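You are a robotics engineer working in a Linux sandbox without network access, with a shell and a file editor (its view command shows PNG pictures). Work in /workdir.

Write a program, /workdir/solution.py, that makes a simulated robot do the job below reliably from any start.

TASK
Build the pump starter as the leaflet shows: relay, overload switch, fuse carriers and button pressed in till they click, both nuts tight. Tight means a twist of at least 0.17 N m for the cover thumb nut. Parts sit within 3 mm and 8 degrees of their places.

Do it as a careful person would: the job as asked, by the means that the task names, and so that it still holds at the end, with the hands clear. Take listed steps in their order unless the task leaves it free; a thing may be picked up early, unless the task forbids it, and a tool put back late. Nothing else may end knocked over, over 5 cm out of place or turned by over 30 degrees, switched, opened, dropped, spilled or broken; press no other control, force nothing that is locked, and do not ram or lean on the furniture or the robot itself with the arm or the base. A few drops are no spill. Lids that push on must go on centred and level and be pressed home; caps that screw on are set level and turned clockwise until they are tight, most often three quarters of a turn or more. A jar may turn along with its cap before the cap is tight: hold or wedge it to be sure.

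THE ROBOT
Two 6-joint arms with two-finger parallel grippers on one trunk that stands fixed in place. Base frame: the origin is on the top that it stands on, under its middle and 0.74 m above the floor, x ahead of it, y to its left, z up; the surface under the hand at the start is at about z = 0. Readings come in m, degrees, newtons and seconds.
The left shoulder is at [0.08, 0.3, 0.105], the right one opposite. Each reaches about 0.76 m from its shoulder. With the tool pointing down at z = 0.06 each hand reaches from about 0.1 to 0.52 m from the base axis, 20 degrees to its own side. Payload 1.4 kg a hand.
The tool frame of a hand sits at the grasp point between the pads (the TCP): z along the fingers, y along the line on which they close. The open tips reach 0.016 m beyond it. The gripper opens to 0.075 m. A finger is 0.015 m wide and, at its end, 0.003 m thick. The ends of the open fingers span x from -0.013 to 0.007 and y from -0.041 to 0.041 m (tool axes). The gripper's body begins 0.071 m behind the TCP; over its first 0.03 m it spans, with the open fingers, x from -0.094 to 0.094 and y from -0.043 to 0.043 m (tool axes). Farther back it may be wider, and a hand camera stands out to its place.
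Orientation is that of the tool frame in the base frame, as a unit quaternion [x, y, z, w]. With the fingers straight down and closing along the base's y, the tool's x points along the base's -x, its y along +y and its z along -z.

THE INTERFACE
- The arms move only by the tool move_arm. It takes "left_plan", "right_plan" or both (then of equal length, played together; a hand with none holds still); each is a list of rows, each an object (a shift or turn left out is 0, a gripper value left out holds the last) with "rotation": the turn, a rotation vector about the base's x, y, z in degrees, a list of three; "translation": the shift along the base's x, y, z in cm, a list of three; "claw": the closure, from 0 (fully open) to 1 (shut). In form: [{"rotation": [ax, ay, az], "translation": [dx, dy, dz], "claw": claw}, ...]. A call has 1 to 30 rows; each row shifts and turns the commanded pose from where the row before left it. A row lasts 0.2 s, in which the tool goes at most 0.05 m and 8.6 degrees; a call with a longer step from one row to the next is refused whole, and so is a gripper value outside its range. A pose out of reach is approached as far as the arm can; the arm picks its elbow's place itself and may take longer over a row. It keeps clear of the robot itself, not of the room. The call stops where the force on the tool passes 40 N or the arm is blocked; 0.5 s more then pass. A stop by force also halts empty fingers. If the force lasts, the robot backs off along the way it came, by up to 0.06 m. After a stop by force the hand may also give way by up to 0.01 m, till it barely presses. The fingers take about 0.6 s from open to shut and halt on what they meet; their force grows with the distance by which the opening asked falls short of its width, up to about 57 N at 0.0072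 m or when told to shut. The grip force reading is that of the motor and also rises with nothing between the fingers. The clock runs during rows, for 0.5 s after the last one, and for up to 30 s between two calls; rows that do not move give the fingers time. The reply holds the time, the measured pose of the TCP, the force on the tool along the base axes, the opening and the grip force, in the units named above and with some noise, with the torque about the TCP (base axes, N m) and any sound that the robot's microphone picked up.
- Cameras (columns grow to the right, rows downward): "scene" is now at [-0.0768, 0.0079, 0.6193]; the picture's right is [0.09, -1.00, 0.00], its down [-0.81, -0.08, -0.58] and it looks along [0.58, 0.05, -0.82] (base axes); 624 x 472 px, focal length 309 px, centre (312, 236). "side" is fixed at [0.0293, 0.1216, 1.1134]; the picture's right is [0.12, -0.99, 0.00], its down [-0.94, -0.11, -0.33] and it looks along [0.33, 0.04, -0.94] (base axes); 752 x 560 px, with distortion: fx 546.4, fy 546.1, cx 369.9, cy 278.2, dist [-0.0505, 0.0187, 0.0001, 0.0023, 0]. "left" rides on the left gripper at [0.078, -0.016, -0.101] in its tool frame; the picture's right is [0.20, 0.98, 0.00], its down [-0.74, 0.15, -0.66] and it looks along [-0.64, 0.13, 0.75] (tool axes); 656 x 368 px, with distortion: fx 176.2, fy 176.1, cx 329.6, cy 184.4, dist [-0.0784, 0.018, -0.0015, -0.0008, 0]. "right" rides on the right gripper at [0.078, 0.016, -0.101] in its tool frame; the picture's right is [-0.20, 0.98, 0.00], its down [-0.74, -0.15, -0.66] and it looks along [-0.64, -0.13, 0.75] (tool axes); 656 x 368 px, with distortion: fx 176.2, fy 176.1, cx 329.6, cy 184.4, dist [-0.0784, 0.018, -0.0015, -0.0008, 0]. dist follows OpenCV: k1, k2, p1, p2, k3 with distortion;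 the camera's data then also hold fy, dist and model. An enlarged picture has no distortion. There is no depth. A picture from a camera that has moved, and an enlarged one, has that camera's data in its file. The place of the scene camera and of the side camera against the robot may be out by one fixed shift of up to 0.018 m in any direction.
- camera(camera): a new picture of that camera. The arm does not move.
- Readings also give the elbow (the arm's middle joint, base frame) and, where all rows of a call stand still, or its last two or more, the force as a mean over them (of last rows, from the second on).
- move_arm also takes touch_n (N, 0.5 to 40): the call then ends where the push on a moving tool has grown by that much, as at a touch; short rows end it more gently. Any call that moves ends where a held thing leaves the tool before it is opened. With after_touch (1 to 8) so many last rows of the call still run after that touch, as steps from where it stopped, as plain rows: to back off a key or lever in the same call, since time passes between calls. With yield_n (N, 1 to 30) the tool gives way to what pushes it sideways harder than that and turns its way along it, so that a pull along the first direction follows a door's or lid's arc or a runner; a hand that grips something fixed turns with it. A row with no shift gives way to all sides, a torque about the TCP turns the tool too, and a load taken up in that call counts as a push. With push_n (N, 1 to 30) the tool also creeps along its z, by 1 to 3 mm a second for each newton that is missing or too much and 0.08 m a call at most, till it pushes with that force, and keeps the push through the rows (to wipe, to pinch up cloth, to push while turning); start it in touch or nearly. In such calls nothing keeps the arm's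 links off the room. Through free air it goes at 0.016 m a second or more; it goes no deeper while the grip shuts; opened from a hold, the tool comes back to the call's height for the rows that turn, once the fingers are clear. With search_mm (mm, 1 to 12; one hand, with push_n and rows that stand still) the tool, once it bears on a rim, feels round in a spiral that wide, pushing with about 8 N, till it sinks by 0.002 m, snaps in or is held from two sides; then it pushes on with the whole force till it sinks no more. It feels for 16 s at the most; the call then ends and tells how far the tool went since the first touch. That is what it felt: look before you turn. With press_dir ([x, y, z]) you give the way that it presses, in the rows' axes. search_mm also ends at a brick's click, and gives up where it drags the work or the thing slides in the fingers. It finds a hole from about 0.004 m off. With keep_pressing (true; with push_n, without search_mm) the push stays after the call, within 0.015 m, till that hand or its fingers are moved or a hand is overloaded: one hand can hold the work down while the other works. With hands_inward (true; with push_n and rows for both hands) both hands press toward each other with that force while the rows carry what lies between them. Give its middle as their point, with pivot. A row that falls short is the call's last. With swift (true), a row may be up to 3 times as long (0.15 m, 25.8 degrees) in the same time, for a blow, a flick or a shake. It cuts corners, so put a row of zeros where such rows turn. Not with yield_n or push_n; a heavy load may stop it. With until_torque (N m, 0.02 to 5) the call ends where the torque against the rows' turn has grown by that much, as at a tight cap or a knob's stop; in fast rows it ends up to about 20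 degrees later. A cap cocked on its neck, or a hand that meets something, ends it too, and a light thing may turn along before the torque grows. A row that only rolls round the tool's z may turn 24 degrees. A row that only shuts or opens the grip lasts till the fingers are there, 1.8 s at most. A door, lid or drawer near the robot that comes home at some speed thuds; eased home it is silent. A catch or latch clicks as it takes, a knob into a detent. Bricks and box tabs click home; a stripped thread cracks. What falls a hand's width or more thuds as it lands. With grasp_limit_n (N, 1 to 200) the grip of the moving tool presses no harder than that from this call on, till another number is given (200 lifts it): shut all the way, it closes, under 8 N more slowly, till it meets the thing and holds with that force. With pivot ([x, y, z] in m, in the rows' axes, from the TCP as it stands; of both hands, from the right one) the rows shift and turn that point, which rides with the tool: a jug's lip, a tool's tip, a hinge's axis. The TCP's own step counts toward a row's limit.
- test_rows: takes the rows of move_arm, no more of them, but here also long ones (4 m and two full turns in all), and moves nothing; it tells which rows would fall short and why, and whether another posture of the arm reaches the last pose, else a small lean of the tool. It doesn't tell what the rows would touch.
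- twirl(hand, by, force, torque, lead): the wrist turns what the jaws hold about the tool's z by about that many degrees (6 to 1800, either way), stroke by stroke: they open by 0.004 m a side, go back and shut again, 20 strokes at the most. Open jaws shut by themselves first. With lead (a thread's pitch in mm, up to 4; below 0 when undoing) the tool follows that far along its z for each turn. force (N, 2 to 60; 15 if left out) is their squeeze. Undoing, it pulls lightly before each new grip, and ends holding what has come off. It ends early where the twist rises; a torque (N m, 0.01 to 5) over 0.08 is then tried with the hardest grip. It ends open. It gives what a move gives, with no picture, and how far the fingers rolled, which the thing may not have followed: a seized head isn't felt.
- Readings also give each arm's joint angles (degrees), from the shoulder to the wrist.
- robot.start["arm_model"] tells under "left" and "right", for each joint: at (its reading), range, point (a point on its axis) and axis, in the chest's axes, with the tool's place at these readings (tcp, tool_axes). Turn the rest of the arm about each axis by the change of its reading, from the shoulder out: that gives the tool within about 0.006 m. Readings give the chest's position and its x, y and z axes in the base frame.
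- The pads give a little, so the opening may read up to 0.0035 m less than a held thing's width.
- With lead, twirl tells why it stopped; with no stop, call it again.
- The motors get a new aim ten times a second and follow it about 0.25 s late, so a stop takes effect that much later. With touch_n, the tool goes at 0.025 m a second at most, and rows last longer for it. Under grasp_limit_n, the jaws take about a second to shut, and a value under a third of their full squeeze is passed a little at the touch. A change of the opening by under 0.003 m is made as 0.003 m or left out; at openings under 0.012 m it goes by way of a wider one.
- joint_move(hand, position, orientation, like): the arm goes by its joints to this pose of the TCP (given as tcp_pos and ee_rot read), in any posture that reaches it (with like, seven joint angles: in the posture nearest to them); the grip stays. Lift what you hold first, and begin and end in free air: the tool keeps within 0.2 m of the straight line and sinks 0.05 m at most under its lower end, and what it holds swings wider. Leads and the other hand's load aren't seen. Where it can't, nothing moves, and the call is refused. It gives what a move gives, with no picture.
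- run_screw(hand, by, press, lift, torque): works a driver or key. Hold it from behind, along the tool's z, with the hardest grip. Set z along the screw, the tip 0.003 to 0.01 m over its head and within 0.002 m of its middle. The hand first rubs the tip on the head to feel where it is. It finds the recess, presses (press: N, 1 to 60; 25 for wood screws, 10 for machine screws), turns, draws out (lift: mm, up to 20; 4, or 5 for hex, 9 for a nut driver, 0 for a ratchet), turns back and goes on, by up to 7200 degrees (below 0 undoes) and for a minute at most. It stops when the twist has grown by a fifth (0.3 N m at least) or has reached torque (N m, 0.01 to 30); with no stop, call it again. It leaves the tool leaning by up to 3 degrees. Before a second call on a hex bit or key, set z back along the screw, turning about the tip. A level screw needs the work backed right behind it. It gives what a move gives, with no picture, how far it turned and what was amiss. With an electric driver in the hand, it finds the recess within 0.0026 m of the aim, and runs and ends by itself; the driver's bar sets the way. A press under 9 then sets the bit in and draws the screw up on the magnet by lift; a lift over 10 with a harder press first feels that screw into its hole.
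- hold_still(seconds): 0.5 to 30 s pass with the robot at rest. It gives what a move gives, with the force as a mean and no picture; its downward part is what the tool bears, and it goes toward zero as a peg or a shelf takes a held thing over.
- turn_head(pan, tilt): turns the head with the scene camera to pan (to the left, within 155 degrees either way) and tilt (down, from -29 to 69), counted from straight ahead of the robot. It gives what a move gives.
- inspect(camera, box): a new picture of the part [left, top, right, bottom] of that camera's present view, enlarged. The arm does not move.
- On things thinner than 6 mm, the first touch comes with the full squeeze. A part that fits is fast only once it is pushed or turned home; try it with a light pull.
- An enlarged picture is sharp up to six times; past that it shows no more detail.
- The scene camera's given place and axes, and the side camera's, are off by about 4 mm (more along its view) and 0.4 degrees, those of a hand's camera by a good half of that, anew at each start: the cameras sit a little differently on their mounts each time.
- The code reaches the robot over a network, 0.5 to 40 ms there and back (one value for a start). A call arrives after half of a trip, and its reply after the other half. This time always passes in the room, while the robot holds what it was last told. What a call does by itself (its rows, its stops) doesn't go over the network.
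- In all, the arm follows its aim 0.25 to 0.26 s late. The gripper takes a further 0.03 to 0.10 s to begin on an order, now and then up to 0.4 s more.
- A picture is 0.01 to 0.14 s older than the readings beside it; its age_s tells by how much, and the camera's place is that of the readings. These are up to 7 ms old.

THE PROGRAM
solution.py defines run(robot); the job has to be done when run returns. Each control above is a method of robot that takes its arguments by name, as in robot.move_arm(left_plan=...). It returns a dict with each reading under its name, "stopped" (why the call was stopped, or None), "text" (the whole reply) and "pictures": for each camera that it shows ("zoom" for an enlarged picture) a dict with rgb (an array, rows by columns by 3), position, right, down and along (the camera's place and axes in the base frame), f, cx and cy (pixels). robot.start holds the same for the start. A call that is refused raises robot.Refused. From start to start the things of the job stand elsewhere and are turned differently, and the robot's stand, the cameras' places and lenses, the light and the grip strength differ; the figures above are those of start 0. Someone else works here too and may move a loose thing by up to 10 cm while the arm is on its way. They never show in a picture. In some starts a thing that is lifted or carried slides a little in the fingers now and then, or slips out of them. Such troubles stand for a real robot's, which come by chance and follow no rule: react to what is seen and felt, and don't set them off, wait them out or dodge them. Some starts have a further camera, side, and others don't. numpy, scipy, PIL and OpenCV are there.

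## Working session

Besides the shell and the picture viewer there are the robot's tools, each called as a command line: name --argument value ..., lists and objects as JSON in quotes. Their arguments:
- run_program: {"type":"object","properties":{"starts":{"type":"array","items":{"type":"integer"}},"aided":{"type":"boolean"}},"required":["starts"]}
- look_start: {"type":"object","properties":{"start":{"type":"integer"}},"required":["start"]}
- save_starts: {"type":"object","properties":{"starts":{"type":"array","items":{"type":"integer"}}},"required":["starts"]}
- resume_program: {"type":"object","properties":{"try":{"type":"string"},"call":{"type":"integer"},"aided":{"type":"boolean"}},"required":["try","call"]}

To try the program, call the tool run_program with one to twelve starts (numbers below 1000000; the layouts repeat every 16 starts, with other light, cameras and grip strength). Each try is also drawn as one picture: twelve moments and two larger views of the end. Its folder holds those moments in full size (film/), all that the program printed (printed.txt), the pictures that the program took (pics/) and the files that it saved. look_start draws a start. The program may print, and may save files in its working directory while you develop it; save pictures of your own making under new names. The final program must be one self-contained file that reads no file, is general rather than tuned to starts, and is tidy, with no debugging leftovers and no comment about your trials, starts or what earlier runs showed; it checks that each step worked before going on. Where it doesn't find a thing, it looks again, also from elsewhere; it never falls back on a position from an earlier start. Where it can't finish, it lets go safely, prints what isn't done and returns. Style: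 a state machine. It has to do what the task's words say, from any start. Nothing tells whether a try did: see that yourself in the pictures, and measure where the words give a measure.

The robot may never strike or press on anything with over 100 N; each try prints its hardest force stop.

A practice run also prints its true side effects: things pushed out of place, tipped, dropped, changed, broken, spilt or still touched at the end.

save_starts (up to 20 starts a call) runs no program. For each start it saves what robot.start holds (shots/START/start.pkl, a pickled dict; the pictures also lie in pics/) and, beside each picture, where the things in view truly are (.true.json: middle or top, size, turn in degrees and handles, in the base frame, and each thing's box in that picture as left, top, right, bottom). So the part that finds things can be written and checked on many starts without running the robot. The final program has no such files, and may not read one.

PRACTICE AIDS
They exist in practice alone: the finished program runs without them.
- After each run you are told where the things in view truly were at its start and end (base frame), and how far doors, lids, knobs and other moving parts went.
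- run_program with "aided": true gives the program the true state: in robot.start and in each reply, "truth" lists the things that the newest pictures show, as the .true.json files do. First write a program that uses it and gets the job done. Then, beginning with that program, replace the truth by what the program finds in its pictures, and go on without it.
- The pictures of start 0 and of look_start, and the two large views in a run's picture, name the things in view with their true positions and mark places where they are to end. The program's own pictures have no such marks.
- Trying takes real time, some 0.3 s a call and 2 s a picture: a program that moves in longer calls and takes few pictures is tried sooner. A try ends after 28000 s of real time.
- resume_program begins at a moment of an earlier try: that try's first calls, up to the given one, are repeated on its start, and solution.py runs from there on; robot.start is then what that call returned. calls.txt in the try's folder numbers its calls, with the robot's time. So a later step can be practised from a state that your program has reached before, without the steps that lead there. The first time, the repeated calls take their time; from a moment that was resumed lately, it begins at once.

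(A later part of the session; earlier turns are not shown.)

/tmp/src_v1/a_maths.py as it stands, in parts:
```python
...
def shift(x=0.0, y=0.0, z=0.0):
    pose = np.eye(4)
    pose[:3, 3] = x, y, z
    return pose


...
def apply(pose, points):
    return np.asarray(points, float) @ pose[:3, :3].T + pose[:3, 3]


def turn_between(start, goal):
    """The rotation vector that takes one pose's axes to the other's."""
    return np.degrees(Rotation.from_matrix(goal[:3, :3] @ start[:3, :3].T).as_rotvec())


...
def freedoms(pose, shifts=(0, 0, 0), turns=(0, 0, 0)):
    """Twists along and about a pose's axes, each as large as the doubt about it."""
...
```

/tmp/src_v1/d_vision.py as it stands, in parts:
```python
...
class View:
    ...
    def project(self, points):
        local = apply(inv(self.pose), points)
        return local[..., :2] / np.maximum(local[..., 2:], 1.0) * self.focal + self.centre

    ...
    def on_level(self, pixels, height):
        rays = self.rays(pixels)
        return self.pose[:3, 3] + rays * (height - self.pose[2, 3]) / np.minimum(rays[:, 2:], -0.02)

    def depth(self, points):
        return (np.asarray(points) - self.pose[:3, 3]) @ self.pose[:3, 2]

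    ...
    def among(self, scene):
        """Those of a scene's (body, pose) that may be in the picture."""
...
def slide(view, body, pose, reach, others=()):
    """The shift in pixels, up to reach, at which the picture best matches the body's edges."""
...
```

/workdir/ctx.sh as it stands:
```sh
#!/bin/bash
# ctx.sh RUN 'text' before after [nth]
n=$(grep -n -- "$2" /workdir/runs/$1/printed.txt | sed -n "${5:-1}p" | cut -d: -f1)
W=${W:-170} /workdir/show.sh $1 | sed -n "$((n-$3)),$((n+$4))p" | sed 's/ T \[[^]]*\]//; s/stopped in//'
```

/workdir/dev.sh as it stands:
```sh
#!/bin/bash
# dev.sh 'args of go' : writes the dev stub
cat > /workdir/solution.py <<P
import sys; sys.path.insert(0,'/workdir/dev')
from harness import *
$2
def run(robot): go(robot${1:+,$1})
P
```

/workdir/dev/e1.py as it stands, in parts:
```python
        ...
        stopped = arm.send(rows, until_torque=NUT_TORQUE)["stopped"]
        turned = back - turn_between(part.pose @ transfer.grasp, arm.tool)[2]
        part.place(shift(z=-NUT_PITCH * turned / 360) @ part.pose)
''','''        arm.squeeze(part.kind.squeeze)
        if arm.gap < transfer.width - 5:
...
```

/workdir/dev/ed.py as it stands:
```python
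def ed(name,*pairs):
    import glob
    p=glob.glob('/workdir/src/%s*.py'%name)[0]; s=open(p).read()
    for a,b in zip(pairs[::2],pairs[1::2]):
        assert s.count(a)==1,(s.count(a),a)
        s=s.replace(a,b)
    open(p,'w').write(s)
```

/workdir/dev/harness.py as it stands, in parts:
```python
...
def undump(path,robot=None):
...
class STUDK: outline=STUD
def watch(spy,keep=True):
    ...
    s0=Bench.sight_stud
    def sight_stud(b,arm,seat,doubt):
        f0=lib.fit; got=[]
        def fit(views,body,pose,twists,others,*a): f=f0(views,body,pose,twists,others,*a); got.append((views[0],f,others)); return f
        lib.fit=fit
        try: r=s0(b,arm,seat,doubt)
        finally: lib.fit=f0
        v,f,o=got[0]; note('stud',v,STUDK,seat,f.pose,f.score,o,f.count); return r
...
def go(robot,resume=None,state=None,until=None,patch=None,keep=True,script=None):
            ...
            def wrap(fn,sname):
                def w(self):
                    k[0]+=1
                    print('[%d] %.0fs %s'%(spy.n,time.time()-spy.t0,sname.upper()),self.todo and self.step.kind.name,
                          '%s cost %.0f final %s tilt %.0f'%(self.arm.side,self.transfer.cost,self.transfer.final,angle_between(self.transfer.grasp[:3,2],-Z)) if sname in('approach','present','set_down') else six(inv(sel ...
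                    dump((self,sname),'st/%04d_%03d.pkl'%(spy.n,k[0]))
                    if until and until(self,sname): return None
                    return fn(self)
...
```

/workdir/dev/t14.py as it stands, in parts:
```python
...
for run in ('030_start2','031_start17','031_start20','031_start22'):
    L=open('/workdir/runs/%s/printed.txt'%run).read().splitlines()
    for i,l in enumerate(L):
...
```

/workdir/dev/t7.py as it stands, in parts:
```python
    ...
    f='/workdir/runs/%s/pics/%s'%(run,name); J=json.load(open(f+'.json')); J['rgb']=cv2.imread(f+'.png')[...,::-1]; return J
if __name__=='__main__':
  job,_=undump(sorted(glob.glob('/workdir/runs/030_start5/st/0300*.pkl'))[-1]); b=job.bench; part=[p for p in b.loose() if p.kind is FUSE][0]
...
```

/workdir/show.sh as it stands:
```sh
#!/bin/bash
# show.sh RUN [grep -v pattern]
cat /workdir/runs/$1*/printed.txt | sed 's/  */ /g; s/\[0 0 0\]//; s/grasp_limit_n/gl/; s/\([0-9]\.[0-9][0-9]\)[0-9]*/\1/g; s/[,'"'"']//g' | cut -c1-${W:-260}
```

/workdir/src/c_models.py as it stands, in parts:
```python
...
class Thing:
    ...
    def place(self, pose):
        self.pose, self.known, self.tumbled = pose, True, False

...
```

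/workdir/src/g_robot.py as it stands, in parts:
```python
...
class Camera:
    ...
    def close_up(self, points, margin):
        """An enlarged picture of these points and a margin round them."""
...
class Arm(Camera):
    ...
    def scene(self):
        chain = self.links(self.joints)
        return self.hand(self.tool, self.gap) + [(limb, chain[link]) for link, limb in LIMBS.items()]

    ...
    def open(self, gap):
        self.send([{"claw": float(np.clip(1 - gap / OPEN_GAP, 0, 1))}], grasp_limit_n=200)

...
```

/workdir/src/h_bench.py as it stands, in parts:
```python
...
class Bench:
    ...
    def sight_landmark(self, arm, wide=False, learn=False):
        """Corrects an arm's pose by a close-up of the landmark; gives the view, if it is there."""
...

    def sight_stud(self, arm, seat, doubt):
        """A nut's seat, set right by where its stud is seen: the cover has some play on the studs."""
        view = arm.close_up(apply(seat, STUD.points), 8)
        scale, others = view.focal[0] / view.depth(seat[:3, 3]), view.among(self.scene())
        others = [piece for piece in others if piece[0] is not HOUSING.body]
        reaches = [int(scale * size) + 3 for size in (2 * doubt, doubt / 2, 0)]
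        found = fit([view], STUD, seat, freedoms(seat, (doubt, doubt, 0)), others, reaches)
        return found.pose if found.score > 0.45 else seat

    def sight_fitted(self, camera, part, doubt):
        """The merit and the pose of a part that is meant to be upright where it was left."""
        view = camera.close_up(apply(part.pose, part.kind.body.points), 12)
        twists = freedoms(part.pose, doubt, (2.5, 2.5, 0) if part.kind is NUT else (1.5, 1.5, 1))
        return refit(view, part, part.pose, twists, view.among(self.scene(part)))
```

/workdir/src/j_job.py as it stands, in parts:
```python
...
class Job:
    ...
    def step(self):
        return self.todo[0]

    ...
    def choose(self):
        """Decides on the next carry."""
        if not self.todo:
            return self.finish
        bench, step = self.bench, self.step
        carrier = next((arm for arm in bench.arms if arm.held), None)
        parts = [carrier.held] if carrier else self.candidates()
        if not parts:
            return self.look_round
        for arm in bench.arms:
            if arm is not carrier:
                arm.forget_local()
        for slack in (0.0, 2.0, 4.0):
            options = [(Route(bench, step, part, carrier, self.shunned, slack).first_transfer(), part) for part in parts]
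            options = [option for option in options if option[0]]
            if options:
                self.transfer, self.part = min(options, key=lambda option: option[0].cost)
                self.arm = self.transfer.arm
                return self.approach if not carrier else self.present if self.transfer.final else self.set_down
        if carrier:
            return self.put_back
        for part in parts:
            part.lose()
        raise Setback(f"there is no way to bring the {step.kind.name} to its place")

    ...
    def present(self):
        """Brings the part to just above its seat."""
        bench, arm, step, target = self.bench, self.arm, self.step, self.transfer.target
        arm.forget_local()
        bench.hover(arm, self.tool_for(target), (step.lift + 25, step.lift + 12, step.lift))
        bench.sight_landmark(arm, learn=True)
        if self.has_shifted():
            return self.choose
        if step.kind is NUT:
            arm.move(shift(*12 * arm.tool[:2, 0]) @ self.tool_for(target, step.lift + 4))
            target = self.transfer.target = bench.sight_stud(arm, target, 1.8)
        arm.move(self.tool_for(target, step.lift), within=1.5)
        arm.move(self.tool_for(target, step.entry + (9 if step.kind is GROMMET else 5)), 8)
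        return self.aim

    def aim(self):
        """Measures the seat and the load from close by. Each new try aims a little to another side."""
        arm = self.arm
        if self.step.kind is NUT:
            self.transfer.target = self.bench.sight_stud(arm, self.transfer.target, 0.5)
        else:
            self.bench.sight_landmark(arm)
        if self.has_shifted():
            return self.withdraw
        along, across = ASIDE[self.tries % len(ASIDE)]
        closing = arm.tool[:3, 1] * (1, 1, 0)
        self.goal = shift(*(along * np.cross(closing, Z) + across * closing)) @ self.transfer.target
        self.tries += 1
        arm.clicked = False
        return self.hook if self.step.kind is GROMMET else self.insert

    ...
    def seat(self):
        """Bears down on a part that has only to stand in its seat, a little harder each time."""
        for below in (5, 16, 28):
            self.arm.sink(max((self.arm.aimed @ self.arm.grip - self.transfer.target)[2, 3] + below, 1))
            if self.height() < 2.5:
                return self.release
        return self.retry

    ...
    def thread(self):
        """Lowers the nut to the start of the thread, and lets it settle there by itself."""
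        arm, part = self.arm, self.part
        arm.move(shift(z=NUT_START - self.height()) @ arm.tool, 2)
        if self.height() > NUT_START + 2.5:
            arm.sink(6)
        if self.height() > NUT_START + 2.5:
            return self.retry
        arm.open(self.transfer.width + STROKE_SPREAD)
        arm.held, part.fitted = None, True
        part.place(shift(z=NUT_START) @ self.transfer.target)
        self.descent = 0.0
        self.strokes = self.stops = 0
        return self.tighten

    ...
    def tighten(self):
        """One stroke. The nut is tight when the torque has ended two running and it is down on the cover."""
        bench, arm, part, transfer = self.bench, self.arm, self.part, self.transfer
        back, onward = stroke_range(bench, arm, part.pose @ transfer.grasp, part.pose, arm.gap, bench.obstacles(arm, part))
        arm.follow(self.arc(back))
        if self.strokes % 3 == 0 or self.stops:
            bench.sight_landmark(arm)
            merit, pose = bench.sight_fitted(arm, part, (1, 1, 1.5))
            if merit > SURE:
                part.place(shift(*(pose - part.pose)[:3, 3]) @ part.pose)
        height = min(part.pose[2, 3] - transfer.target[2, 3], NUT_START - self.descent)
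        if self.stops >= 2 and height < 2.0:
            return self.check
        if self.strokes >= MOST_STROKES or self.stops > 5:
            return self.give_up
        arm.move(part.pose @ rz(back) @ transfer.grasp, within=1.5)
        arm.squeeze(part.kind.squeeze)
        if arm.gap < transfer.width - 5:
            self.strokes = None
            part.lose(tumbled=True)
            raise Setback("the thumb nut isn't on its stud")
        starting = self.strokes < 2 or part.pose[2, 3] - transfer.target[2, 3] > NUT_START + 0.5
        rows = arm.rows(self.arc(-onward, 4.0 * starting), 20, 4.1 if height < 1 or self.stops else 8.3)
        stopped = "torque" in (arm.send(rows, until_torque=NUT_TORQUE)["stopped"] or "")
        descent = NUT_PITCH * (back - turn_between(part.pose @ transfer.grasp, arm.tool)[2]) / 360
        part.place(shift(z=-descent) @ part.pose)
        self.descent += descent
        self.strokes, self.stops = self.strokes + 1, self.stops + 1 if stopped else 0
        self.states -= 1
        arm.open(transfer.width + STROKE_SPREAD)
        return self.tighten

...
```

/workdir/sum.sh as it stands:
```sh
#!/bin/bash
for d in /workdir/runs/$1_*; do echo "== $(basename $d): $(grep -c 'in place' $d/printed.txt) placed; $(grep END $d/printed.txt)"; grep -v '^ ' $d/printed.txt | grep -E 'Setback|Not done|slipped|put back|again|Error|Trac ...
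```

View /tmp/a.png

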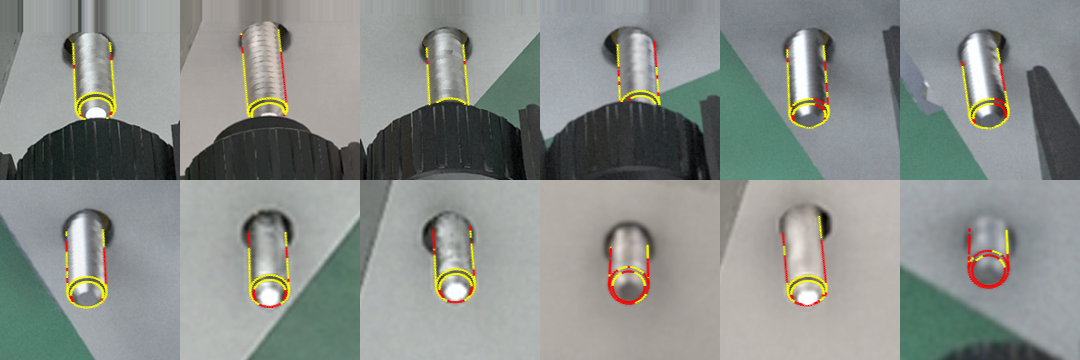

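```bash
cd /workdir/dev && export OMP_NUM_THREADS=1 OPENBLAS_NUM_THREADS=1 && python - <<'P'
from ed import ed
ed('h_','''    def sight_stud(self, arm, seat, doubt):
        """A nut's seat, set right by where its stud is seen: the cover has some play on the studs."""
        view = arm.close_up(apply(seat, STUD.points), 8)
        scale, others = view.focal[0] / view.depth(seat[:3, 3]), view.among(self.scene())
        others = [piece for piece in others if piece[0] is not HOUSING.body]
        reaches = [int(scale * size) + 3 for size in (2 * doubt, doubt / 2, 0)]
        found = fit([view], STUD, seat, freedoms(seat, (doubt, doubt, 0)), others, reaches)
        return found.pose if found.score > 0.45 else seat
''','''    def sight_stud(self, arm, seat, wide):
        """A nut's seat, set right by where its stud is seen; wide if that may be some mm off."""
        view, middle, start = arm.close_up(apply(seat, STUD.points), 8), seat[:3, 3], seat.copy()
        others = [piece for piece in view.among(self.scene()) if piece[0] is not HOUSING.body]
        if wide:
            pixels = slide(view, STUD, seat, int(4 * view.focal[0] / view.depth(middle)), others)[0]
            start[:3, 3] = view.on_level([view.project(middle) + pixels], middle[2])[0]
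        found = fit([view], STUD, start, freedoms(seat, (0.7, 0.7, 0)), others, (6, 3))
        return found.pose if found.score > (0.4 if wide else SURE) else seat
''')
ed('j_','bench.sight_stud(arm, target, 1.8)','bench.sight_stud(arm, target, wide=True)',
'self.transfer.target, 0.5)','self.transfer.target, wide=False)',
'''            bench.sight_landmark(arm)
            merit, pose = bench.sight_fitted(arm, part, (1, 1, 1.5))
            if merit > SURE:
                part.place(shift(*(pose - part.pose)[:3, 3]) @ part.pose)
        height = min(part.pose[2, 3] - transfer.target[2, 3], NUT_START - self.descent)
        if self.stops >= 2 and height < 2.0:
''','''            merit, pose = bench.sight_fitted(arm, part, (1.5, 1.5, 0.5))
            if merit > SURE:
                part.place(shift(*(pose - part.pose)[:2, 3]) @ part.pose)
        height = part.pose[2, 3] - transfer.target[2, 3]
        if self.stops >= 2 and height < 2.5:
''',
'''        starting = self.strokes < 2 or part.pose[2, 3] - transfer.target[2, 3] > NUT_START + 0.5
        rows = arm.rows(self.arc(-onward, 4.0 * starting), 20''','''        rows = arm.rows(self.arc(-onward, 4.0 * (self.strokes < 2)), 20''',
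'''        descent = NUT_PITCH * (back - turn_between(part.pose @ transfer.grasp, arm.tool)[2]) / 360
        part.place(shift(z=-descent) @ part.pose)
        self.descent += descent
''','''        turned = back - turn_between(part.pose @ transfer.grasp, arm.tool)[2]
        part.place(shift(z=-min(NUT_PITCH * turned / 360, height)) @ part.pose)
''','        self.descent = 0.0\n','',
'self.strokes % 3 == 0 or self.stops:','self.strokes % 3 == 0:')
s=open('harness.py').read().replace('def sight_stud(b,arm,seat,doubt):','def sight_stud(b,arm,seat,wide):').replace('s0(b,arm,seat,doubt)','s0(b,arm,seat,wide)'); open('harness.py','w').write(s)
P
cat > t8.py <<'P'
from harness import *
def state_before(run,text,nth=0):
    L=open(glob.glob('/workdir/runs/%s/printed.txt'%run)[0]).read().splitlines(); i=[k for k,l in enumerate(L) if text in l][nth]
    k=sum(l.startswith('[') for l in L[:i]); return glob.glob('/workdir/runs/%s/st/*_%03d.pkl'%(run,k))[0]
def replan(f):
    job,name=undump(f); t=time.time()
    try: s=job.choose().__name__; T=job.transfer; print(f[14:],job.step.kind.name,'->',s,T.arm.side,'cost %.0f'%T.cost,'final',T.final,'spread',T.spread,'slack',T.slack,'tip z %.1f'%apply(job.part.pose@T.grasp,Z*TIP)[2],'%.0fs'%(time.time()-t))
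    except Setback as e: print(f,e)
if __name__=='__main__':
  for run in sys.argv[1:]: replan(state_before(run,'there is no way to bring'))
P
python t8.py 031_start16 031_start19 031_start20 031_start21 031_start22 031_start25 031_start27; python -c "
from t8 import *
for c in ('031_start20/st/0231','031_start20/st/0433','031_start19/st/008'):
    for f in sorted(glob.glob('/workdir/runs/'+c+'*')):
        if undump(f)[1]=='choose': replan(f)
"; nproc
```

```text
031_start16/st/0260_071.pkl fuse carrier -> set_down left cost 33 final False spread 16.0 slack 0.0 tip z 2.5 4s
031_start19/st/0179_040.pkl overload switch -> set_down left cost 32 final False spread 16.0 slack 0.0 tip z 3.6 3s
/workdir/runs/031_start20/st/0429_122.pkl there is no way to bring the grommet to its place
031_start21/st/0132_033.pkl overload switch -> set_down left cost 31 final False spread 16.0 slack 0.0 tip z 2.4 3s
031_start22/st/0844_232.pkl thumb nut -> set_down left cost 20 final False spread 16.0 slack 0.0 tip z 1.6 30s
031_start25/st/0139_028.pkl overload switch -> approach left cost 39 final False spread 16.0 slack 0.0 tip z 11.9 6s
031_start27/st/0200_051.pkl fuse carrier -> set_down left cost 32 final False spread 16.0 slack 0.0 tip z 1.8 4s
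031_start20/st/0231_060.pkl fuse carrier -> approach left cost 40 final False spread 16.0 slack 0.0 tip z 8.5 6s
031_start20/st/0433_124.pkl grommet -> approach left cost 21 final False spread 16.0 slack 0.0 tip z 13.7 3s
031_start19/st/0085_013.pkl relay -> approach right cost 40 final False spread 16.0 slack 2.0 tip z 11.6 11s
1
```

```bash
cd /workdir && ./dev.sh
```

```text
(no output)
```

run_program --starts '[16,18,19,20,21,22,23,24,25,26,27,28]'

```text
start 16: the program ran to its end; ended at 1744 s after 1051 calls; force stops 0; side effects: none; picture: runs/033_start16/film.png
truly, at the start (base frame, m): run capacitor middle [0.505, 0.277, 0.031], turned 12.0 degrees; terminal block middle [0.397, 0.207, 0.011], turned 154.0 degrees; cable grommet middle [0.504, 0.134, 0.011], turned -146.0 degrees; cable grommet middle [0.459, 0.109, 0.011], turned 121.0 degrees; starter cover middle [0.24, -0.116, 0.032], turned -131.0 degrees; start relay middle [0.385, 0.335, 0.011], turned 153.0 degrees; overload switch middle [0.341, 0.422, 0.009], turned -15.0 degrees; fuse carrier middle [0.473, 0.224, 0.007], turned -145.0 degrees; fuse carrier middle [0.286, 0.261, 0.007], turned 115.0 degrees; cover thumb nut middle [0.394, 0.038, 0.009], turned -100.0 degrees; cover thumb nut middle [0.367, -0.025, 0.009], turned 103.0 degrees; stop button middle [0.194, 0.087, 0.008], turned 29.0 degrees; leaflet middle [0.522, -0.147, 0.133], turned -133.0 degrees
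truly, at the end (base frame, m): run capacitor middle [0.374, 0.098, 0.043], turned -82.0 degrees; terminal block middle [0.335, 0.119, 0.023], turned 45.0 degrees; cable grommet middle [0.323, 0.155, 0.028], turned -134.0 degrees; cable grommet middle [0.299, 0.132, 0.028], turned -135.0 degrees; starter cover middle [0.326, 0.084, 0.072], turned -135.0 degrees; start relay middle [0.342, 0.065, 0.031], turned 45.0 degrees; overload switch middle [0.313, 0.035, 0.032], turned -135.0 degrees; fuse carrier middle [0.275, 0.067, 0.027], turned -134.0 degrees; fuse carrier middle [0.296, 0.088, 0.027], turned -135.0 degrees; cover thumb nut middle [0.278, 0.037, 0.088], turned 152.0 degrees; cover thumb nut middle [0.373, 0.132, 0.088], turned 62.0 degrees; stop button middle [0.326, 0.084, 0.104], turned 31.0 degrees

start 18: the program ran to its end; ended at 1411 s after 789 calls; force stops 0; side effects: none; picture: runs/033_start18/film.png
truly, at the start (base frame, m): run capacitor middle [0.386, 0.21, 0.031], turned -80.0 degrees; terminal block middle [0.204, -0.083, 0.011], turned -15.0 degrees; cable grommet middle [0.441, 0.077, 0.011], turned 28.0 degrees; cable grommet middle [0.208, 0.054, 0.011], turned 175.0 degrees; starter cover middle [0.455, -0.355, 0.032], turned -84.0 degrees; start relay middle [0.487, -0.184, 0.011], turned -109.0 degrees; overload switch middle [0.378, 0.059, 0.009], turned 50.0 degrees; fuse carrier middle [0.463, -0.078, 0.007], turned -75.0 degrees; fuse carrier middle [0.519, 0.011, 0.007], turned 109.0 degrees; cover thumb nut middle [0.237, -0.132, 0.009], turned -154.0 degrees; cover thumb nut middle [0.289, -0.392, 0.009], turned 151.0 degrees; stop button middle [0.217, -0.316, 0.008], turned -73.0 degrees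; leaflet middle [0.686, -0.077, 0.133], turned -91.0 degrees
truly, at the end (base frame, m): run capacitor middle [0.395, -0.066, 0.043], turned -140.0 degrees; terminal block middle [0.353, -0.079, 0.023], turned -90.0 degrees; cable grommet middle [0.319, -0.096, 0.028], turned -90.0 degrees; cable grommet middle [0.319, -0.062, 0.028], turned -90.0 degrees; starter cover middle [0.371, -0.111, 0.072], turned -90.0 degrees; start relay middle [0.396, -0.112, 0.032], turned -89.0 degrees; overload switch middle [0.397, -0.154, 0.032], turned -90.0 degrees; fuse carrier middle [0.347, -0.128, 0.028], turned -90.0 degrees; fuse carrier middle [0.347, -0.158, 0.028], turned -91.0 degrees; cover thumb nut middle [0.37, -0.043, 0.088], turned -141.0 degrees; cover thumb nut middle [0.37, -0.177, 0.088], turned 154.0 degrees; stop button middle [0.371, -0.111, 0.104], turned -87.0 degrees

start 19: the program ran to its end; ended at 1364 s after 782 calls; force stops 0; side effects: none; picture: runs/033_start19/film.png
truly, at the start (base frame, m): run capacitor middle [0.344, 0.104, 0.031], turned 129.0 degrees; terminal block middle [0.238, 0.162, 0.011], turned 76.0 degrees; cable grommet middle [0.236, 0.067, 0.011], turned -96.0 degrees; cable grommet middle [0.423, 0.165, 0.011], turned -131.0 degrees; starter cover middle [0.283, -0.498, 0.032], turned 158.0 degrees; start relay middle [0.139, 0.243, 0.011], turned -136.0 degrees; overload switch middle [0.472, 0.103, 0.009], turned 58.0 degrees; fuse carrier middle [0.258, -0.085, 0.007], turned 130.0 degrees; fuse carrier middle [0.248, 0.291, 0.007], turned 114.0 degrees; cover thumb nut middle [0.483, -0.223, 0.009], turned -142.0 degrees; cover thumb nut middle [0.275, -0.306, 0.009], turned 129.0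 degrees; stop button middle [0.389, -0.298, 0.008], turned -119.0 degrees; leaflet middle [0.68, -0.16, 0.133], turned -93.0 degrees
truly, at the end (base frame, m): run capacitor middle [0.395, -0.066, 0.043], turned 113.0 degrees; terminal block middle [0.353, -0.079, 0.023], turned 90.0 degrees; cable grommet middle [0.319, -0.062, 0.028], turned -90.0 degrees; cable grommet middle [0.319, -0.096, 0.028], turned 90.0 degrees; starter cover middle [0.369, -0.11, 0.072], turned -90.0 degrees; start relay middle [0.396, -0.112, 0.031], turned 90.0 degrees; overload switch middle [0.397, -0.154, 0.032], turned -90.0 degrees; fuse carrier middle [0.347, -0.158, 0.028], turned -90.0 degrees; fuse carrier middle [0.347, -0.128, 0.027], turned -90.0 degrees; cover thumb nut middle [0.37, -0.177, 0.088], turned -166.0 degrees; cover thumb nut middle [0.37, -0.043, 0.088], turned 148.0 degrees; stop button middle [0.369, -0.11, 0.104], turned -89.0 degrees

start 20: the program ran to its end; ended at 1426 s after 786 calls; force stops 0; side effects: none; picture: runs/033_start20/film.png
truly, at the start (base frame, m): run capacitor middle [0.127, -0.022, 0.031], turned -112.0 degrees; terminal block middle [0.393, 0.12, 0.011], turned -119.0 degrees; cable grommet middle [0.091, 0.167, 0.011], turned -133.0 degrees; cable grommet middle [0.199, -0.024, 0.011], turned 23.0 degrees; starter cover middle [0.359, -0.362, 0.032], turned 3.0 degrees; start relay middle [0.241, 0.374, 0.011], turned 36.0 degrees; overload switch middle [0.48, 0.185, 0.009], turned -15.0 degrees; fuse carrier middle [0.309, 0.299, 0.007], turned -113.0 degrees; fuse carrier middle [0.136, 0.224, 0.007], turned -90.0 degrees; cover thumb nut middle [0.325, -0.209, 0.009], turned -43.0 degrees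; cover thumb nut middle [0.164, -0.436, 0.009], turned -45.0 degrees; stop button middle [0.181, -0.381, 0.008], turned 93.0 degrees; leaflet middle [0.619, -0.081, 0.133], turned -87.0 degrees
truly, at the end (base frame, m): run capacitor middle [0.345, -0.016, 0.043], turned 37.0 degrees; terminal block middle [0.303, -0.029, 0.023], turned 90.0 degrees; cable grommet middle [0.268, -0.046, 0.028], turned -90.0 degrees; cable grommet middle [0.269, -0.012, 0.028], turned 90.0 degrees; starter cover middle [0.321, -0.061, 0.072], turned 90.0 degrees; start relay middle [0.346, -0.062, 0.031], turned 90.0 degrees; overload switch middle [0.347, -0.104, 0.032], turned -90.0 degrees; fuse carrier middle [0.297, -0.078, 0.027], turned 90.0 degrees; fuse carrier middle [0.297, -0.108, 0.027], turned 90.0 degrees; cover thumb nut middle [0.32, -0.127, 0.088], turned 37.0 degrees; cover thumb nut middle [0.32, 0.007, 0.088], turned -34.0 degrees; stop button middle [0.321, -0.061, 0.104], turned 166.0 degrees

start 21: the program ran to its end; ended at 1273 s after 741 calls; force stops 0; side effects: none; picture: runs/033_start21/film.png
truly, at the start (base frame, m): run capacitor middle [0.488, 0.137, 0.031], turned 42.0 degrees; terminal block middle [0.3, 0.438, 0.011], turned -84.0 degrees; cable grommet middle [0.405, 0.332, 0.011], turned -147.0 degrees; cable grommet middle [0.235, 0.113, 0.011], turned 37.0 degrees; starter cover middle [0.501, -0.118, 0.032], turned -154.0 degrees; start relay middle [0.215, 0.365, 0.011], turned 95.0 degrees; overload switch middle [0.155, 0.186, 0.009], turned 169.0 degrees; fuse carrier middle [0.281, 0.301, 0.007], turned -109.0 degrees; fuse carrier middle [0.349, 0.561, 0.007], turned -111.0 degrees; cover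 thumb nut middle [0.23, -0.098, 0.009], turned -145.0 degrees; cover thumb nut middle [0.41, 0.073, 0.009], turned -161.0 degrees; stop button middle [0.241, 0.226, 0.008], turned -94.0 degrees; leaflet middle [0.681, 0.213, 0.133], turned -91.0 degrees
truly, at the end (base frame, m): run capacitor middle [0.395, 0.234, 0.043], turned -50.0 degrees; terminal block middle [0.353, 0.221, 0.023], turned 91.0 degrees; cable grommet middle [0.318, 0.204, 0.028], turned 90.0 degrees; cable grommet middle [0.319, 0.238, 0.028], turned -90.0 degrees; starter cover middle [0.37, 0.191, 0.072], turned -90.0 degrees; start relay middle [0.396, 0.188, 0.031], turned 90.0 degrees; overload switch middle [0.397, 0.146, 0.032], turned -90.0 degrees; fuse carrier middle [0.347, 0.172, 0.027], turned -90.0 degrees; cover thumb nut middle [0.37, 0.257, 0.088], turned 95.0 degrees; cover thumb nut middle [0.37, 0.123, 0.088], turned -42.0 degrees; stop button middle [0.37, 0.191, 0.104], turned 160.0 degrees

start 22: the program ran to its end; ended at 1312 s after 731 calls; force stops 0; side effects: none; picture: runs/033_start22/film.png
truly, at the start (base frame, m): run capacitor middle [0.154, 0.07, 0.031], turned 52.0 degrees; terminal block middle [0.404, 0.427, 0.011], turned -51.0 degrees; cable grommet middle [0.132, 0.209, 0.011], turned 86.0 degrees; cable grommet middle [0.37, 0.145, 0.011], turned 48.0 degrees; starter cover middle [0.387, -0.026, 0.032], turned -84.0 degrees; start relay middle [0.23, 0.343, 0.011], turned -125.0 degrees; overload switch middle [0.26, 0.459, 0.009], turned 98.0 degrees; fuse carrier middle [0.353, 0.325, 0.007], turned -168.0 degrees; fuse carrier middle [0.473, 0.516, 0.007], turned 120.0 degrees; cover thumb nut middle [0.373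, 0.19, 0.009], turned 115.0 degrees; cover thumb nut middle [0.16, 0.139, 0.009], turned -109.0 degrees; stop button middle [0.213, -0.189, 0.008], turned -133.0 degrees; leaflet middle [0.578, 0.229, 0.133], turned -95.0 degrees
truly, at the end (base frame, m): run capacitor middle [0.295, 0.234, 0.043], turned -37.0 degrees; terminal block middle [0.253, 0.221, 0.023], turned -90.0 degrees; cable grommet middle [0.218, 0.204, 0.028], turned -89.0 degrees; cable grommet middle [0.219, 0.238, 0.028], turned -89.0 degrees; starter cover middle [0.271, 0.191, 0.072], turned -90.0 degrees; overload switch middle [0.297, 0.146, 0.032], turned 90.0 degrees; fuse carrier middle [0.247, 0.142, 0.028], turned -90.0 degrees; cover thumb nut middle [0.27, 0.123, 0.088], turned 168.0 degrees; cover thumb nut middle [0.27, 0.257, 0.088], turned -149.0 degrees; stop button middle [0.271, 0.191, 0.104], turned -29.0 degrees

start 23: the program ran to its end; ended at 1409 s after 764 calls; force stops 0; side effects: none; picture: runs/033_start23/film.png
truly, at the start (base frame, m): run capacitor middle [0.41, 0.034, 0.031], turned -83.0 degrees; terminal block middle [0.278, 0.013, 0.011], turned -70.0 degrees; cable grommet middle [0.194, 0.063, 0.011], turned -37.0 degrees; cable grommet middle [0.143, 0.034, 0.011], turned 77.0 degrees; starter cover middle [0.339, -0.37, 0.032], turned 145.0 degrees; start relay middle [0.498, 0.051, 0.011], turned 9.0 degrees; overload switch middle [0.488, -0.072, 0.009], turned 178.0 degrees; fuse carrier middle [0.309, 0.195, 0.007], turned -7.0 degrees; fuse carrier middle [0.326, 0.289, 0.007], turned 69.0 degrees; cover thumb nut middle [0.227, -0.052, 0.009], turned -153.0 degrees; cover thumb nut middle [0.41, -0.247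, 0.009], turned 66.0 degrees; stop button middle [0.266, -0.104, 0.008], turned -103.0 degrees; leaflet middle [0.653, -0.037, 0.133], turned -89.0 degrees
truly, at the end (base frame, m): run capacitor middle [0.395, -0.066, 0.043], turned 47.0 degrees; terminal block middle [0.353, -0.079, 0.023], turned -90.0 degrees; cable grommet middle [0.318, -0.062, 0.028], turned -91.0 degrees; cable grommet middle [0.319, -0.096, 0.028], turned 90.0 degrees; starter cover middle [0.37, -0.11, 0.072], turned 90.0 degrees; start relay middle [0.396, -0.112, 0.031], turned -90.0 degrees; overload switch middle [0.397, -0.154, 0.032], turned 89.0 degrees; fuse carrier middle [0.347, -0.128, 0.027], turned -90.0 degrees; fuse carrier middle [0.347, -0.158, 0.027], turned 91.0 degrees; cover thumb nut middle [0.37, -0.043, 0.088], turned 175.0 degrees; cover thumb nut middle [0.37, -0.177, 0.088], turned 102.0 degrees; stop button middle [0.37, -0.11, 0.104], turned 30.0 degrees

start 24: the program ran to its end; ended at 1380 s after 776 calls; force stops 0; side effects: none; picture: runs/033_start24/film.png
truly, at the start (base frame, m): run capacitor middle [0.242, -0.227, 0.031], turned 104.0 degrees; terminal block middle [0.516, 0.127, 0.011], turned -128.0 degrees; cable grommet middle [0.354, 0.161, 0.011], turned -126.0 degrees; cable grommet middle [0.295, 0.17, 0.011], turned 136.0 degrees; starter cover middle [0.431, -0.34, 0.032], turned 56.0 degrees; start relay middle [0.23, 0.003, 0.011], turned 1.0 degrees; overload switch middle [0.493, 0.211, 0.009], turned -39.0 degrees; fuse carrier middle [0.462, 0.06, 0.007], turned -168.0 degrees; fuse carrier middle [0.482, -0.142, 0.007], turned -93.0 degrees; cover thumb nut middle [0.272, -0.17, 0.009],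 turned -84.0 degrees; cover thumb nut middle [0.537, -0.185, 0.009], turned 161.0 degrees; stop button middle [0.299, -0.293, 0.008], turned 72.0 degrees; leaflet middle [0.681, -0.147, 0.133], turned -87.0 degrees
truly, at the end (base frame, m): run capacitor middle [0.395, -0.066, 0.043], turned 26.0 degrees; terminal block middle [0.353, -0.079, 0.023], turned 90.0 degrees; cable grommet middle [0.318, -0.096, 0.028], turned -91.0 degrees; cable grommet middle [0.319, -0.062, 0.028], turned 90.0 degrees; starter cover middle [0.37, -0.11, 0.072], turned 90.0 degrees; start relay middle [0.396, -0.112, 0.031], turned -90.0 degrees; overload switch middle [0.397, -0.154, 0.032], turned -90.0 degrees; fuse carrier middle [0.347, -0.158, 0.027], turned 90.0 degrees; fuse carrier middle [0.347, -0.128, 0.027], turned 90.0 degrees; cover thumb nut middle [0.37, -0.177, 0.088], turned -96.0 degrees; cover thumb nut middle [0.37, -0.043, 0.088], turned 155.0 degrees; stop button middle [0.37, -0.11, 0.104], turned 73.0 degrees

start 25: the program ran to its end; ended at 1460 s after 794 calls; force stops 0; side effects: none; picture: runs/033_start25/film.png
truly, at the start (base frame, m): run capacitor middle [0.241, 0.018, 0.031], turned 76.0 degrees; terminal block middle [0.156, 0.04, 0.011], turned 156.0 degrees; cable grommet middle [0.35, 0.174, 0.011], turned -105.0 degrees; cable grommet middle [0.502, 0.273, 0.011], turned 21.0 degrees; starter cover middle [0.419, -0.298, 0.032], turned -82.0 degrees; start relay middle [0.15, 0.178, 0.011], turned 152.0 degrees; overload switch middle [0.281, -0.042, 0.009], turned 30.0 degrees; fuse carrier middle [0.254, 0.1, 0.007], turned 149.0 degrees; fuse carrier middle [0.229, 0.213, 0.007], turned -133.0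 degrees; cover thumb nut middle [0.252, -0.304, 0.009], turned 166.0 degrees; cover thumb nut middle [0.279, -0.172, 0.009], turned -144.0 degrees; stop button middle [0.191, -0.1, 0.008], turned -57.0 degrees; leaflet middle [0.65, -0.098, 0.133], turned -80.0 degrees
truly, at the end (base frame, m): run capacitor middle [0.395, 0.034, 0.043], turned -10.0 degrees; terminal block middle [0.353, 0.021, 0.023], turned 90.0 degrees; cable grommet middle [0.319, 0.038, 0.028], turned 90.0 degrees; cable grommet middle [0.318, 0.004, 0.028], turned -90.0 degrees; starter cover middle [0.371, -0.01, 0.072], turned -90.0 degrees; start relay middle [0.396, -0.012, 0.032], turned -90.0 degrees; overload switch middle [0.397, -0.054, 0.032], turned -90.0 degrees; fuse carrier middle [0.347, -0.058, 0.027], turned -90.0 degrees; fuse carrier middle [0.347, -0.029, 0.027], turned -90.0 degrees; cover thumb nut middle [0.37, 0.057, 0.088], turned 132.0 degrees; cover thumb nut middle [0.37, -0.077, 0.088], turned -154.0 degrees; stop button middle [0.371, -0.01, 0.104], turned -12.0 degrees

start 26: the program ran to its end; ended at 4194 s after 2611 calls; force stops 0; side effects: none; picture: runs/033_start26/film.png
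truly, at the start (base frame, m): run capacitor middle [0.369, 0.087, 0.031], turned -11.0 degrees; terminal block middle [0.499, 0.011, 0.011], turned -14.0 degrees; cable grommet middle [0.123, 0.075, 0.011], turned 73.0 degrees; cable grommet middle [0.337, 0.222, 0.011], turned -135.0 degrees; starter cover middle [0.372, -0.371, 0.032], turned -98.0 degrees; start relay middle [0.498, -0.132, 0.011], turned -19.0 degrees; overload switch middle [0.377, 0.019, 0.009], turned -99.0 degrees; fuse carrier middle [0.259, 0.083, 0.007], turned 57.0 degrees; fuse carrier middle [0.354, 0.317, 0.007], turned -49.0 degrees; cover thumb nut middle [0.186, -0.076, 0.009], turned -68.0 degrees; cover thumb nut middle [0.504, -0.242, 0.009], turned 7.0 degrees; stop button middle [0.396, -0.244, 0.008], turned -165.0 degrees; leaflet middle [0.685, -0.186, 0.133], turned -90.0 degrees
truly, at the end (base frame, m): run capacitor middle [0.395, -0.066, 0.043], turned -69.0 degrees; terminal block middle [0.353, -0.079, 0.023], turned -90.0 degrees; cable grommet middle [0.319, -0.062, 0.028], turned 90.0 degrees; cable grommet middle [0.319, -0.096, 0.028], turned 90.0 degrees; starter cover middle [0.369, -0.111, 0.072], turned -90.0 degrees; start relay middle [0.396, -0.112, 0.031], turned -90.0 degrees; overload switch middle [0.397, -0.154, 0.032], turned -90.0 degrees; fuse carrier middle [0.347, -0.128, 0.027], turned 90.0 degrees; fuse carrier middle [0.347, -0.158, 0.027], turned 90.0 degrees; cover thumb nut middle [0.336, -0.061, 0.092], turned -129.0 degrees; cover thumb nut middle [0.37, -0.043, 0.088], turned -46.0 degrees; stop button middle [0.396, -0.244, 0.008], turned -165.0 degrees

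start 27: the program ran to its end; ended at 1250 s after 703 calls; force stops 0; side effects: none; picture: runs/033_start27/film.png
truly, at the start (base frame, m): run capacitor middle [0.327, 0.072, 0.031], turned -44.0 degrees; terminal block middle [0.323, 0.021, 0.011], turned 0.0 degrees; cable grommet middle [0.168, -0.052, 0.011], turned -35.0 degrees; cable grommet middle [0.155, 0.093, 0.011], turned -121.0 degrees; starter cover middle [0.42, -0.434, 0.032], turned 176.0 degrees; start relay middle [0.284, -0.05, 0.011], turned -43.0 degrees; overload switch middle [0.271, -0.155, 0.009], turned 124.0 degrees; fuse carrier middle [0.198, -0.268, 0.007], turned 75.0 degrees; fuse carrier middle [0.371, 0.166, 0.007], turned 137.0 degrees; cover thumb nut middle [0.482, -0.145, 0.009], turned -129.0 degrees; cover thumb nut middle [0.496, -0.321, 0.009], turned -38.0 degrees; stop button middle [0.259, -0.297, 0.008], turned -14.0 degrees; leaflet middle [0.68, -0.134, 0.133], turned -91.0 degrees
truly, at the end (base frame, m): run capacitor middle [0.395, -0.166, 0.043], turned -108.0 degrees; terminal block middle [0.353, -0.179, 0.023], turned -91.0 degrees; cable grommet middle [0.318, -0.162, 0.028], turned -90.0 degrees; cable grommet middle [0.318, -0.196, 0.028], turned -91.0 degrees; starter cover middle [0.369, -0.211, 0.072], turned -90.0 degrees; start relay middle [0.396, -0.212, 0.032], turned 90.0 degrees; overload switch middle [0.397, -0.254, 0.032], turned 90.0 degrees; fuse carrier middle [0.347, -0.258, 0.027], turned -90.0 degrees; fuse carrier middle [0.347, -0.228, 0.027], turned -90.0 degrees; cover thumb nut middle [0.37, -0.143, 0.088], turned -147.0 degrees; cover thumb nut middle [0.37, -0.277, 0.088], turned -121.0 degrees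; stop button middle [0.369, -0.211, 0.104], turned 44.0 degrees

start 28: the program ran to its end; ended at 1232 s after 681 calls; force stops 1, the hardest at 40 N; side effects: none; picture: runs/033_start28/film.png
truly, at the start (base frame, m): run capacitor middle [0.417, -0.074, 0.031], turned 92.0 degrees; terminal block middle [0.362, -0.028, 0.011], turned -71.0 degrees; cable grommet middle [0.274, 0.124, 0.011], turned 101.0 degrees; cable grommet middle [0.409, 0.149, 0.011], turned -120.0 degrees; starter cover middle [0.423, -0.478, 0.032], turned 177.0 degrees; start relay middle [0.263, -0.181, 0.011], turned 117.0 degrees; overload switch middle [0.252, 0.193, 0.009], turned 22.0 degrees; fuse carrier middle [0.201, -0.072, 0.007], turned 81.0 degrees; fuse carrier middle [0.162, -0.154, 0.007], turned 175.0 degrees; cover thumb nut middle [0.273, -0.281, 0.009], turned 144.0 degrees; cover thumb nut middle [0.203, -0.391, 0.009], turned 30.0 degrees; stop button middle [0.535, -0.246, 0.008], turned 179.0 degrees; leaflet middle [0.68, -0.193, 0.133], turned -92.0 degrees
truly, at the end (base frame, m): run capacitor middle [0.395, -0.166, 0.043], turned -116.0 degrees; terminal block middle [0.353, -0.179, 0.023], turned 90.0 degrees; cable grommet middle [0.319, -0.162, 0.028], turned 90.0 degrees; cable grommet middle [0.319, -0.196, 0.028], turned -90.0 degrees; starter cover middle [0.37, -0.21, 0.072], turned -90.0 degrees; start relay middle [0.396, -0.212, 0.031], turned 90.0 degrees; overload switch middle [0.397, -0.254, 0.032], turned 90.0 degrees; fuse carrier middle [0.347, -0.228, 0.027], turned -90.0 degrees; fuse carrier middle [0.347, -0.258, 0.027], turned -90.0 degrees; cover thumb nut middle [0.37, -0.277, 0.088],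 turned 103.0 degrees; cover thumb nut middle [0.37, -0.143, 0.088], turned -30.0 degrees; stop button middle [0.37, -0.21, 0.104], turned 89.0 degrees
```

```bash
cd /workdir && ./sum.sh 033; cp -r src /tmp/src_033
```

```text
== 033_start16: 12 placed; END 3055s calls 1051
== 033_start18: 12 placed; END 2355s calls 789
      3 Setback: a pose is out of reach
== 033_start19: 12 placed; END 2342s calls 782
      1 Setback: there is no way to bring the grommet to its place
      2 Setback: a pose is out of reach
== 033_start20: 12 placed; END 2386s calls 786
== 033_start21: 12 placed; END 2221s calls 741
== 033_start22: 12 placed; END 2249s calls 731
== 033_start23: 12 placed; END 2254s calls 764
      3 The relay can't be made out in the fingers, and is put back.
== 033_start24: 12 placed; END 2260s calls 776
      4 Setback: a pose is out of reach
== 033_start25: 12 placed; END 2371s calls 794
== 033_start26: 10 placed; END 7726s calls 2611
      3 Setback: a pose is out of reach
      1 Setback: the thumb nut isn't on its stud
      1 Setback: the thumb nut doesn't go into its seat
      4 Setback: no thumb nut is in sight
      1 Setback: there is no way to bring the thumb nut to its place
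      4 Setback: no thumb nut is in sight
      1 Setback: there is no way to bring the thumb nut to its place
      1 Setback: no thumb nut is in sight
      1 Not done: thumb nut, button.
== 033_start27: 12 placed; END 2150s calls 703
== 033_start28: 12 placed; END 2135s calls 681
```

```bash
cd /workdir && W=165 ./ctx.sh 033_start26 "isn't on its stud" 52 2 | grep -v 'thumb 0.[0-4]' | cut -c1-150; ./ctx.sh 033_start28 "passed 40\|force on the tool pass\|40 N" 8 6
```

```text
[611] 1708s THREAD thumb nut [ 1.78 -1.31 12.67 0.68 -1.43 -0.06]
 #612 r n4 [-0.1 -0.1 -6.7] -> t952 [361.5 -51.3 110.5] F [3.3 2.8 10.1] g22.3/44 
 #613 r n4 [-0.3 0.5 -6. ] -> t953 [361. -51.2 110. ] F [2.3 1.5 11.3] g22.3/44 
[613] 1712s RETRY thumb nut [ 1.72 -0.95 12.12 1.12 -2.52 0.01]
 #614 r n6 [-0.7 0.8 20.8] -> t955 [358.9 -51.1 111.3] F [-7.7 -8.0 -3.8] g22.3/44 
[614] 1715s AIM thumb nut [-0.35 -0.73 12.99 0.35 -0.79 0.15]
 fit 0615_9_stud 0.62 [-0.4 0.2 0. 0. 0. -0. ] 30
 fit 0616_0_thumb 0.78 [ 0.04 -0.35 0.1 -0.02 -0.14 0.04] 
 fit 0616_1_thumb 0.78 [ 0.33 -0.35 0.49 -0.02 -0.33 0.04] 
[616] 1717s INSERT thumb nut 
 #617 r n4 [0.1 1.1 5.3] -> t957 [359.8 -49.7 114.6] F [-1.5 -1.8 -1.9] g22.3/45 
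 #618 r n4 [-0.8 -0.4 4.8] -> t958 [358.8 -49.5 119.2] F [-3.7 -3.2 -3.9] g22.3/44 
 #619 r n11 [ 1.1 -1.8 -12.7] -> t961 [359.6 -49.8 111.2] F [1.5 1.0 3.8] g22.3/44 
 #620 r n6 [-0.2 0.2 -8.9] -> t962 [358.9 -49.4 110.7] F [6.6 4.3 8.9] g22.3/44 
[620] 1726s THREAD thumb nut [ 0.4 0.85 12.52 0.62 -1.43 0.02]
 #621 r n4 [ 0.1 -0.2 -6.5] -> t964 [360.1 -50.8 110.1] F [1.1 1.4 10.6] g22.3/45 
 #622 r n4 [-0.5 0.7 -6. ] -> t965 [360.1 -50.7 109.8] F [-0.8 1.1 10.0] g22.3/45 
[622] 1730s RETRY thumb nut [ 1.17 0.04 11.92 1.1 -2.48 -0.07]
 #623 r n6 [ 1.2 -1.3 20.9] -> t967 [360.7 -50.8 111. ] F [-5.2 -2.7 0.8] g22.3/44 
[623] 1732s AIM thumb nut [ 1.56 -0.4 12.68 0.4 -0.85 -0.02]
 fit 0624_2_stud 0.27 [-0.09 -0.51 0. 0. 0. -0. ] 38
 fit 0625_3_thumb 0.77 [ 0.06 -0.34 0.12 -0.01 -0.17 0.02] 
 fit 0625_4_thumb 0.78 [ 0.35 -0.34 0.52 -0.02 -0.37 0.02] 
[625] 1735s INSERT thumb nut 
 #626 r n4 [1. 0.9 5.3] -> t969 [361.7 -50.4 111.8] F [-3.7 -1.4 -1.3] g22.3/44 
 #627 r n5 [-0.4 1.3 7.3] -> t970 [361.6 -51.1 115.3] F [2.0 2.3 -1.7] g22.3/44 
 #628 r n3 [1.3 1.9 2.4] -> t971 [362.6 -49.4 116.9] F [1.6 0.3 -0.5] g22.3/44 
 #629 r n9 [ -2.1 -0.6 -10.3] -> t974 [361.5 -49.8 111.6] F [2.2 0.8 2.7] g22.3/44 
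 #630 r n6 [-0.1 0.2 -9. ] -> t976 [361.5 -49.8 110.8] F [0.6 0.6 4.3] g22.3/44 
[630] 1747s THREAD thumb nut [ 2.66 0.1 12.53 0.58 -1.28 0.28]
 #631 r n4 [-0.1 -0. -6.6] -> t977 [361.2 -49.5 110.3] F [3.4 2.5 10.8] g22.3/45 
 #632 r n4 [-0. -0.2 -6. ] -> t978 [361.7 -49.5 110. ] F [1.6 1.4 12.3] g22.3/45 
[632] 1751s RETRY thumb nut [ 3.14 0.38 12.07 1.02 -2.38 0.29]
 #633 r n6 [ 0.2 0.3 20.8] -> t980 [360.2 -50.3 112.7] F [-3.9 -3.6 -1.3] g22.3/44 
[633] 1753s AIM thumb nut [ 1.3 -0.14 14.35 0.25 -0.65 0.34]
 fit 0634_5_stud 0.61 [-0.09 -0.22 0. 0. 0. -0. ] 41
 fit 0635_6_thumb 0.75 [ 0.1 -0.34 0.13 -0.03 -0.2 0.03] 
 fit 0635_7_thumb 0.75 [-0.12 -0.34 -0.09 -0.03 -0.08 0.03] 
[635] 1756s INSERT thumb nut 
 #636 r n4 [-3.5 -0.1 4.7] -> t982 [359.5 -50.6 114.7] F [4.6 4.9 1.9] g22.3/44 
 #637 r n4 [-3.9 -1.2 2.8] -> t983 [355.1 -50.1 114.9] F [1.7 1.7 1.0] g22.3/44 
 #638 r n4 [ 3.5 -2.1 4. ] -> t985 [357.3 -52.4 118.6] F [-3.0 -1.2 -1.9] g22.3/43 
 #639 r n11 [ -2.4 2.8 -12.1] -> t987 [355.5 -50.5 109.4] F [2.4 2.5 1.9] g22.3/44 
[639] 1764s THREAD thumb nut [-3.12 0.45 10.77 0.13 -0.06 -0.07]
 #640 r n3 [ 0.7 -0.7 -4.8] -> t989 [355.5 -50.2 106.6] F [1.9 1.9 3.4] g22.3/44 
 #641 r n1  [0.56] {gl: 200} -> t990 [355.6 -50.4 106.5] F [2.46 1.9 2.03] g32.4/0 
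[641] 1766s TIGHTEN thumb nut [ 0. -0. 6.]
 #642 r n13 [ 5.9 -6.9 -2.6] -> t993 [363.4 -57.5 103.2] F [5.9 5.0 2.6] g32.4/0 
 #644 r n1 [-1. -2.9 1.4] -> t994 [363. -57.7 103.2] F [6.9 4.8 3.6] g32.4/0 
 #645 r n1 [-0.6 -1.3 1.1] -> t994 [363. -59.7 103.6] F [6.9 5.8 3.3] g32.4/0 
 #646 r n1  [1.0] {gl: 45.0} -> t996 [367.8 -59.8 102.9] F [2.55 1.88 0.78] g5.0/51 
Setback: the thumb nut isnt on its stud
[646] 1776s RECOVER thumb nut 
 #647 r n1  [0.63] {gl: 200} -> t997 [365.2 -59.9 103.2] F [1.73 1.32 -0.39] g27.4/0 
 fit 0416_9_thumb 0.85 [ 0.17 -0.29 -0.09 0.09 -0.04 0.04] 
[416] 1377s INSERT thumb nut 
 #417 r n2 [ 0.6 0.8 -2.2] -> t714 [ 366.6 -138. 121.3] F [1.7 -0.2 1.1] g22.2/43 
 #418 r n9 [ 0.9 -2.1 -9.4] -> t716 [ 367.1 -139.6 115.5] F [0.9 2.0 3.5] g22.2/44 
 #419 r n7 [-0.7 1.8 -9.5] -> t718 [ 366.2 -138.6 114.7] F [1.9 0.1 8.8] g22.2/43 
[419] 1385s THREAD thumb nut [-0.24 -0.34 11.84 1. -0.55 -0.15]
 #420 r n4 [ 0.4 -0.7 -6.2] -> t719 [ 366.2 -138.6 114.3] F [-0.1 -0.1 10.1] g22.2/44 
 #421 r n5 [ 0.5 -0.9 -6.5] -> t721 [ 369. -138.4 105.2] F [-1.5 -0.5 7.9] g22.2/44 
 #422 r n1  [0.57] {gl: 200} -> t722 [ 369.4 -139.3 99.2] F [-3.1 -1.02 6.43] g32.4/0  row 1 (right hand): the force on the tool passed its 
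[422] 1390s TIGHTEN thumb nut [0. 0. 6.]
 #423 r n13 [-4.2 -2.8 9.9] -> t725 [ 365.2 -142.1 109.1] F [1.3 0.1 0.1] g32.4/0 
 fit 0424_0_thumb 0.81 [-0.8 3.02 -1.8 1.54 0.41 0. ] 
 #425 r n1 [ 3.1 1.3 -0.7] -> t726 [ 367.8 -141.7 107.8] F [-0.6 -0.9 -0.6] g32.4/0 
 #426 r n1  [1.0] {gl: 45.0} -> t727 [ 367.1 -140.6 107.7] F [0.05 -0.61 0.63] g22.2/44 
 #427 r n20 [ 4.6 2.9 -3.8] {until_torque: 0.3} -> t731 [ 371.7 -140.4 106.7] F [-0.2 -0.4 0.4] g22.2/43 
```

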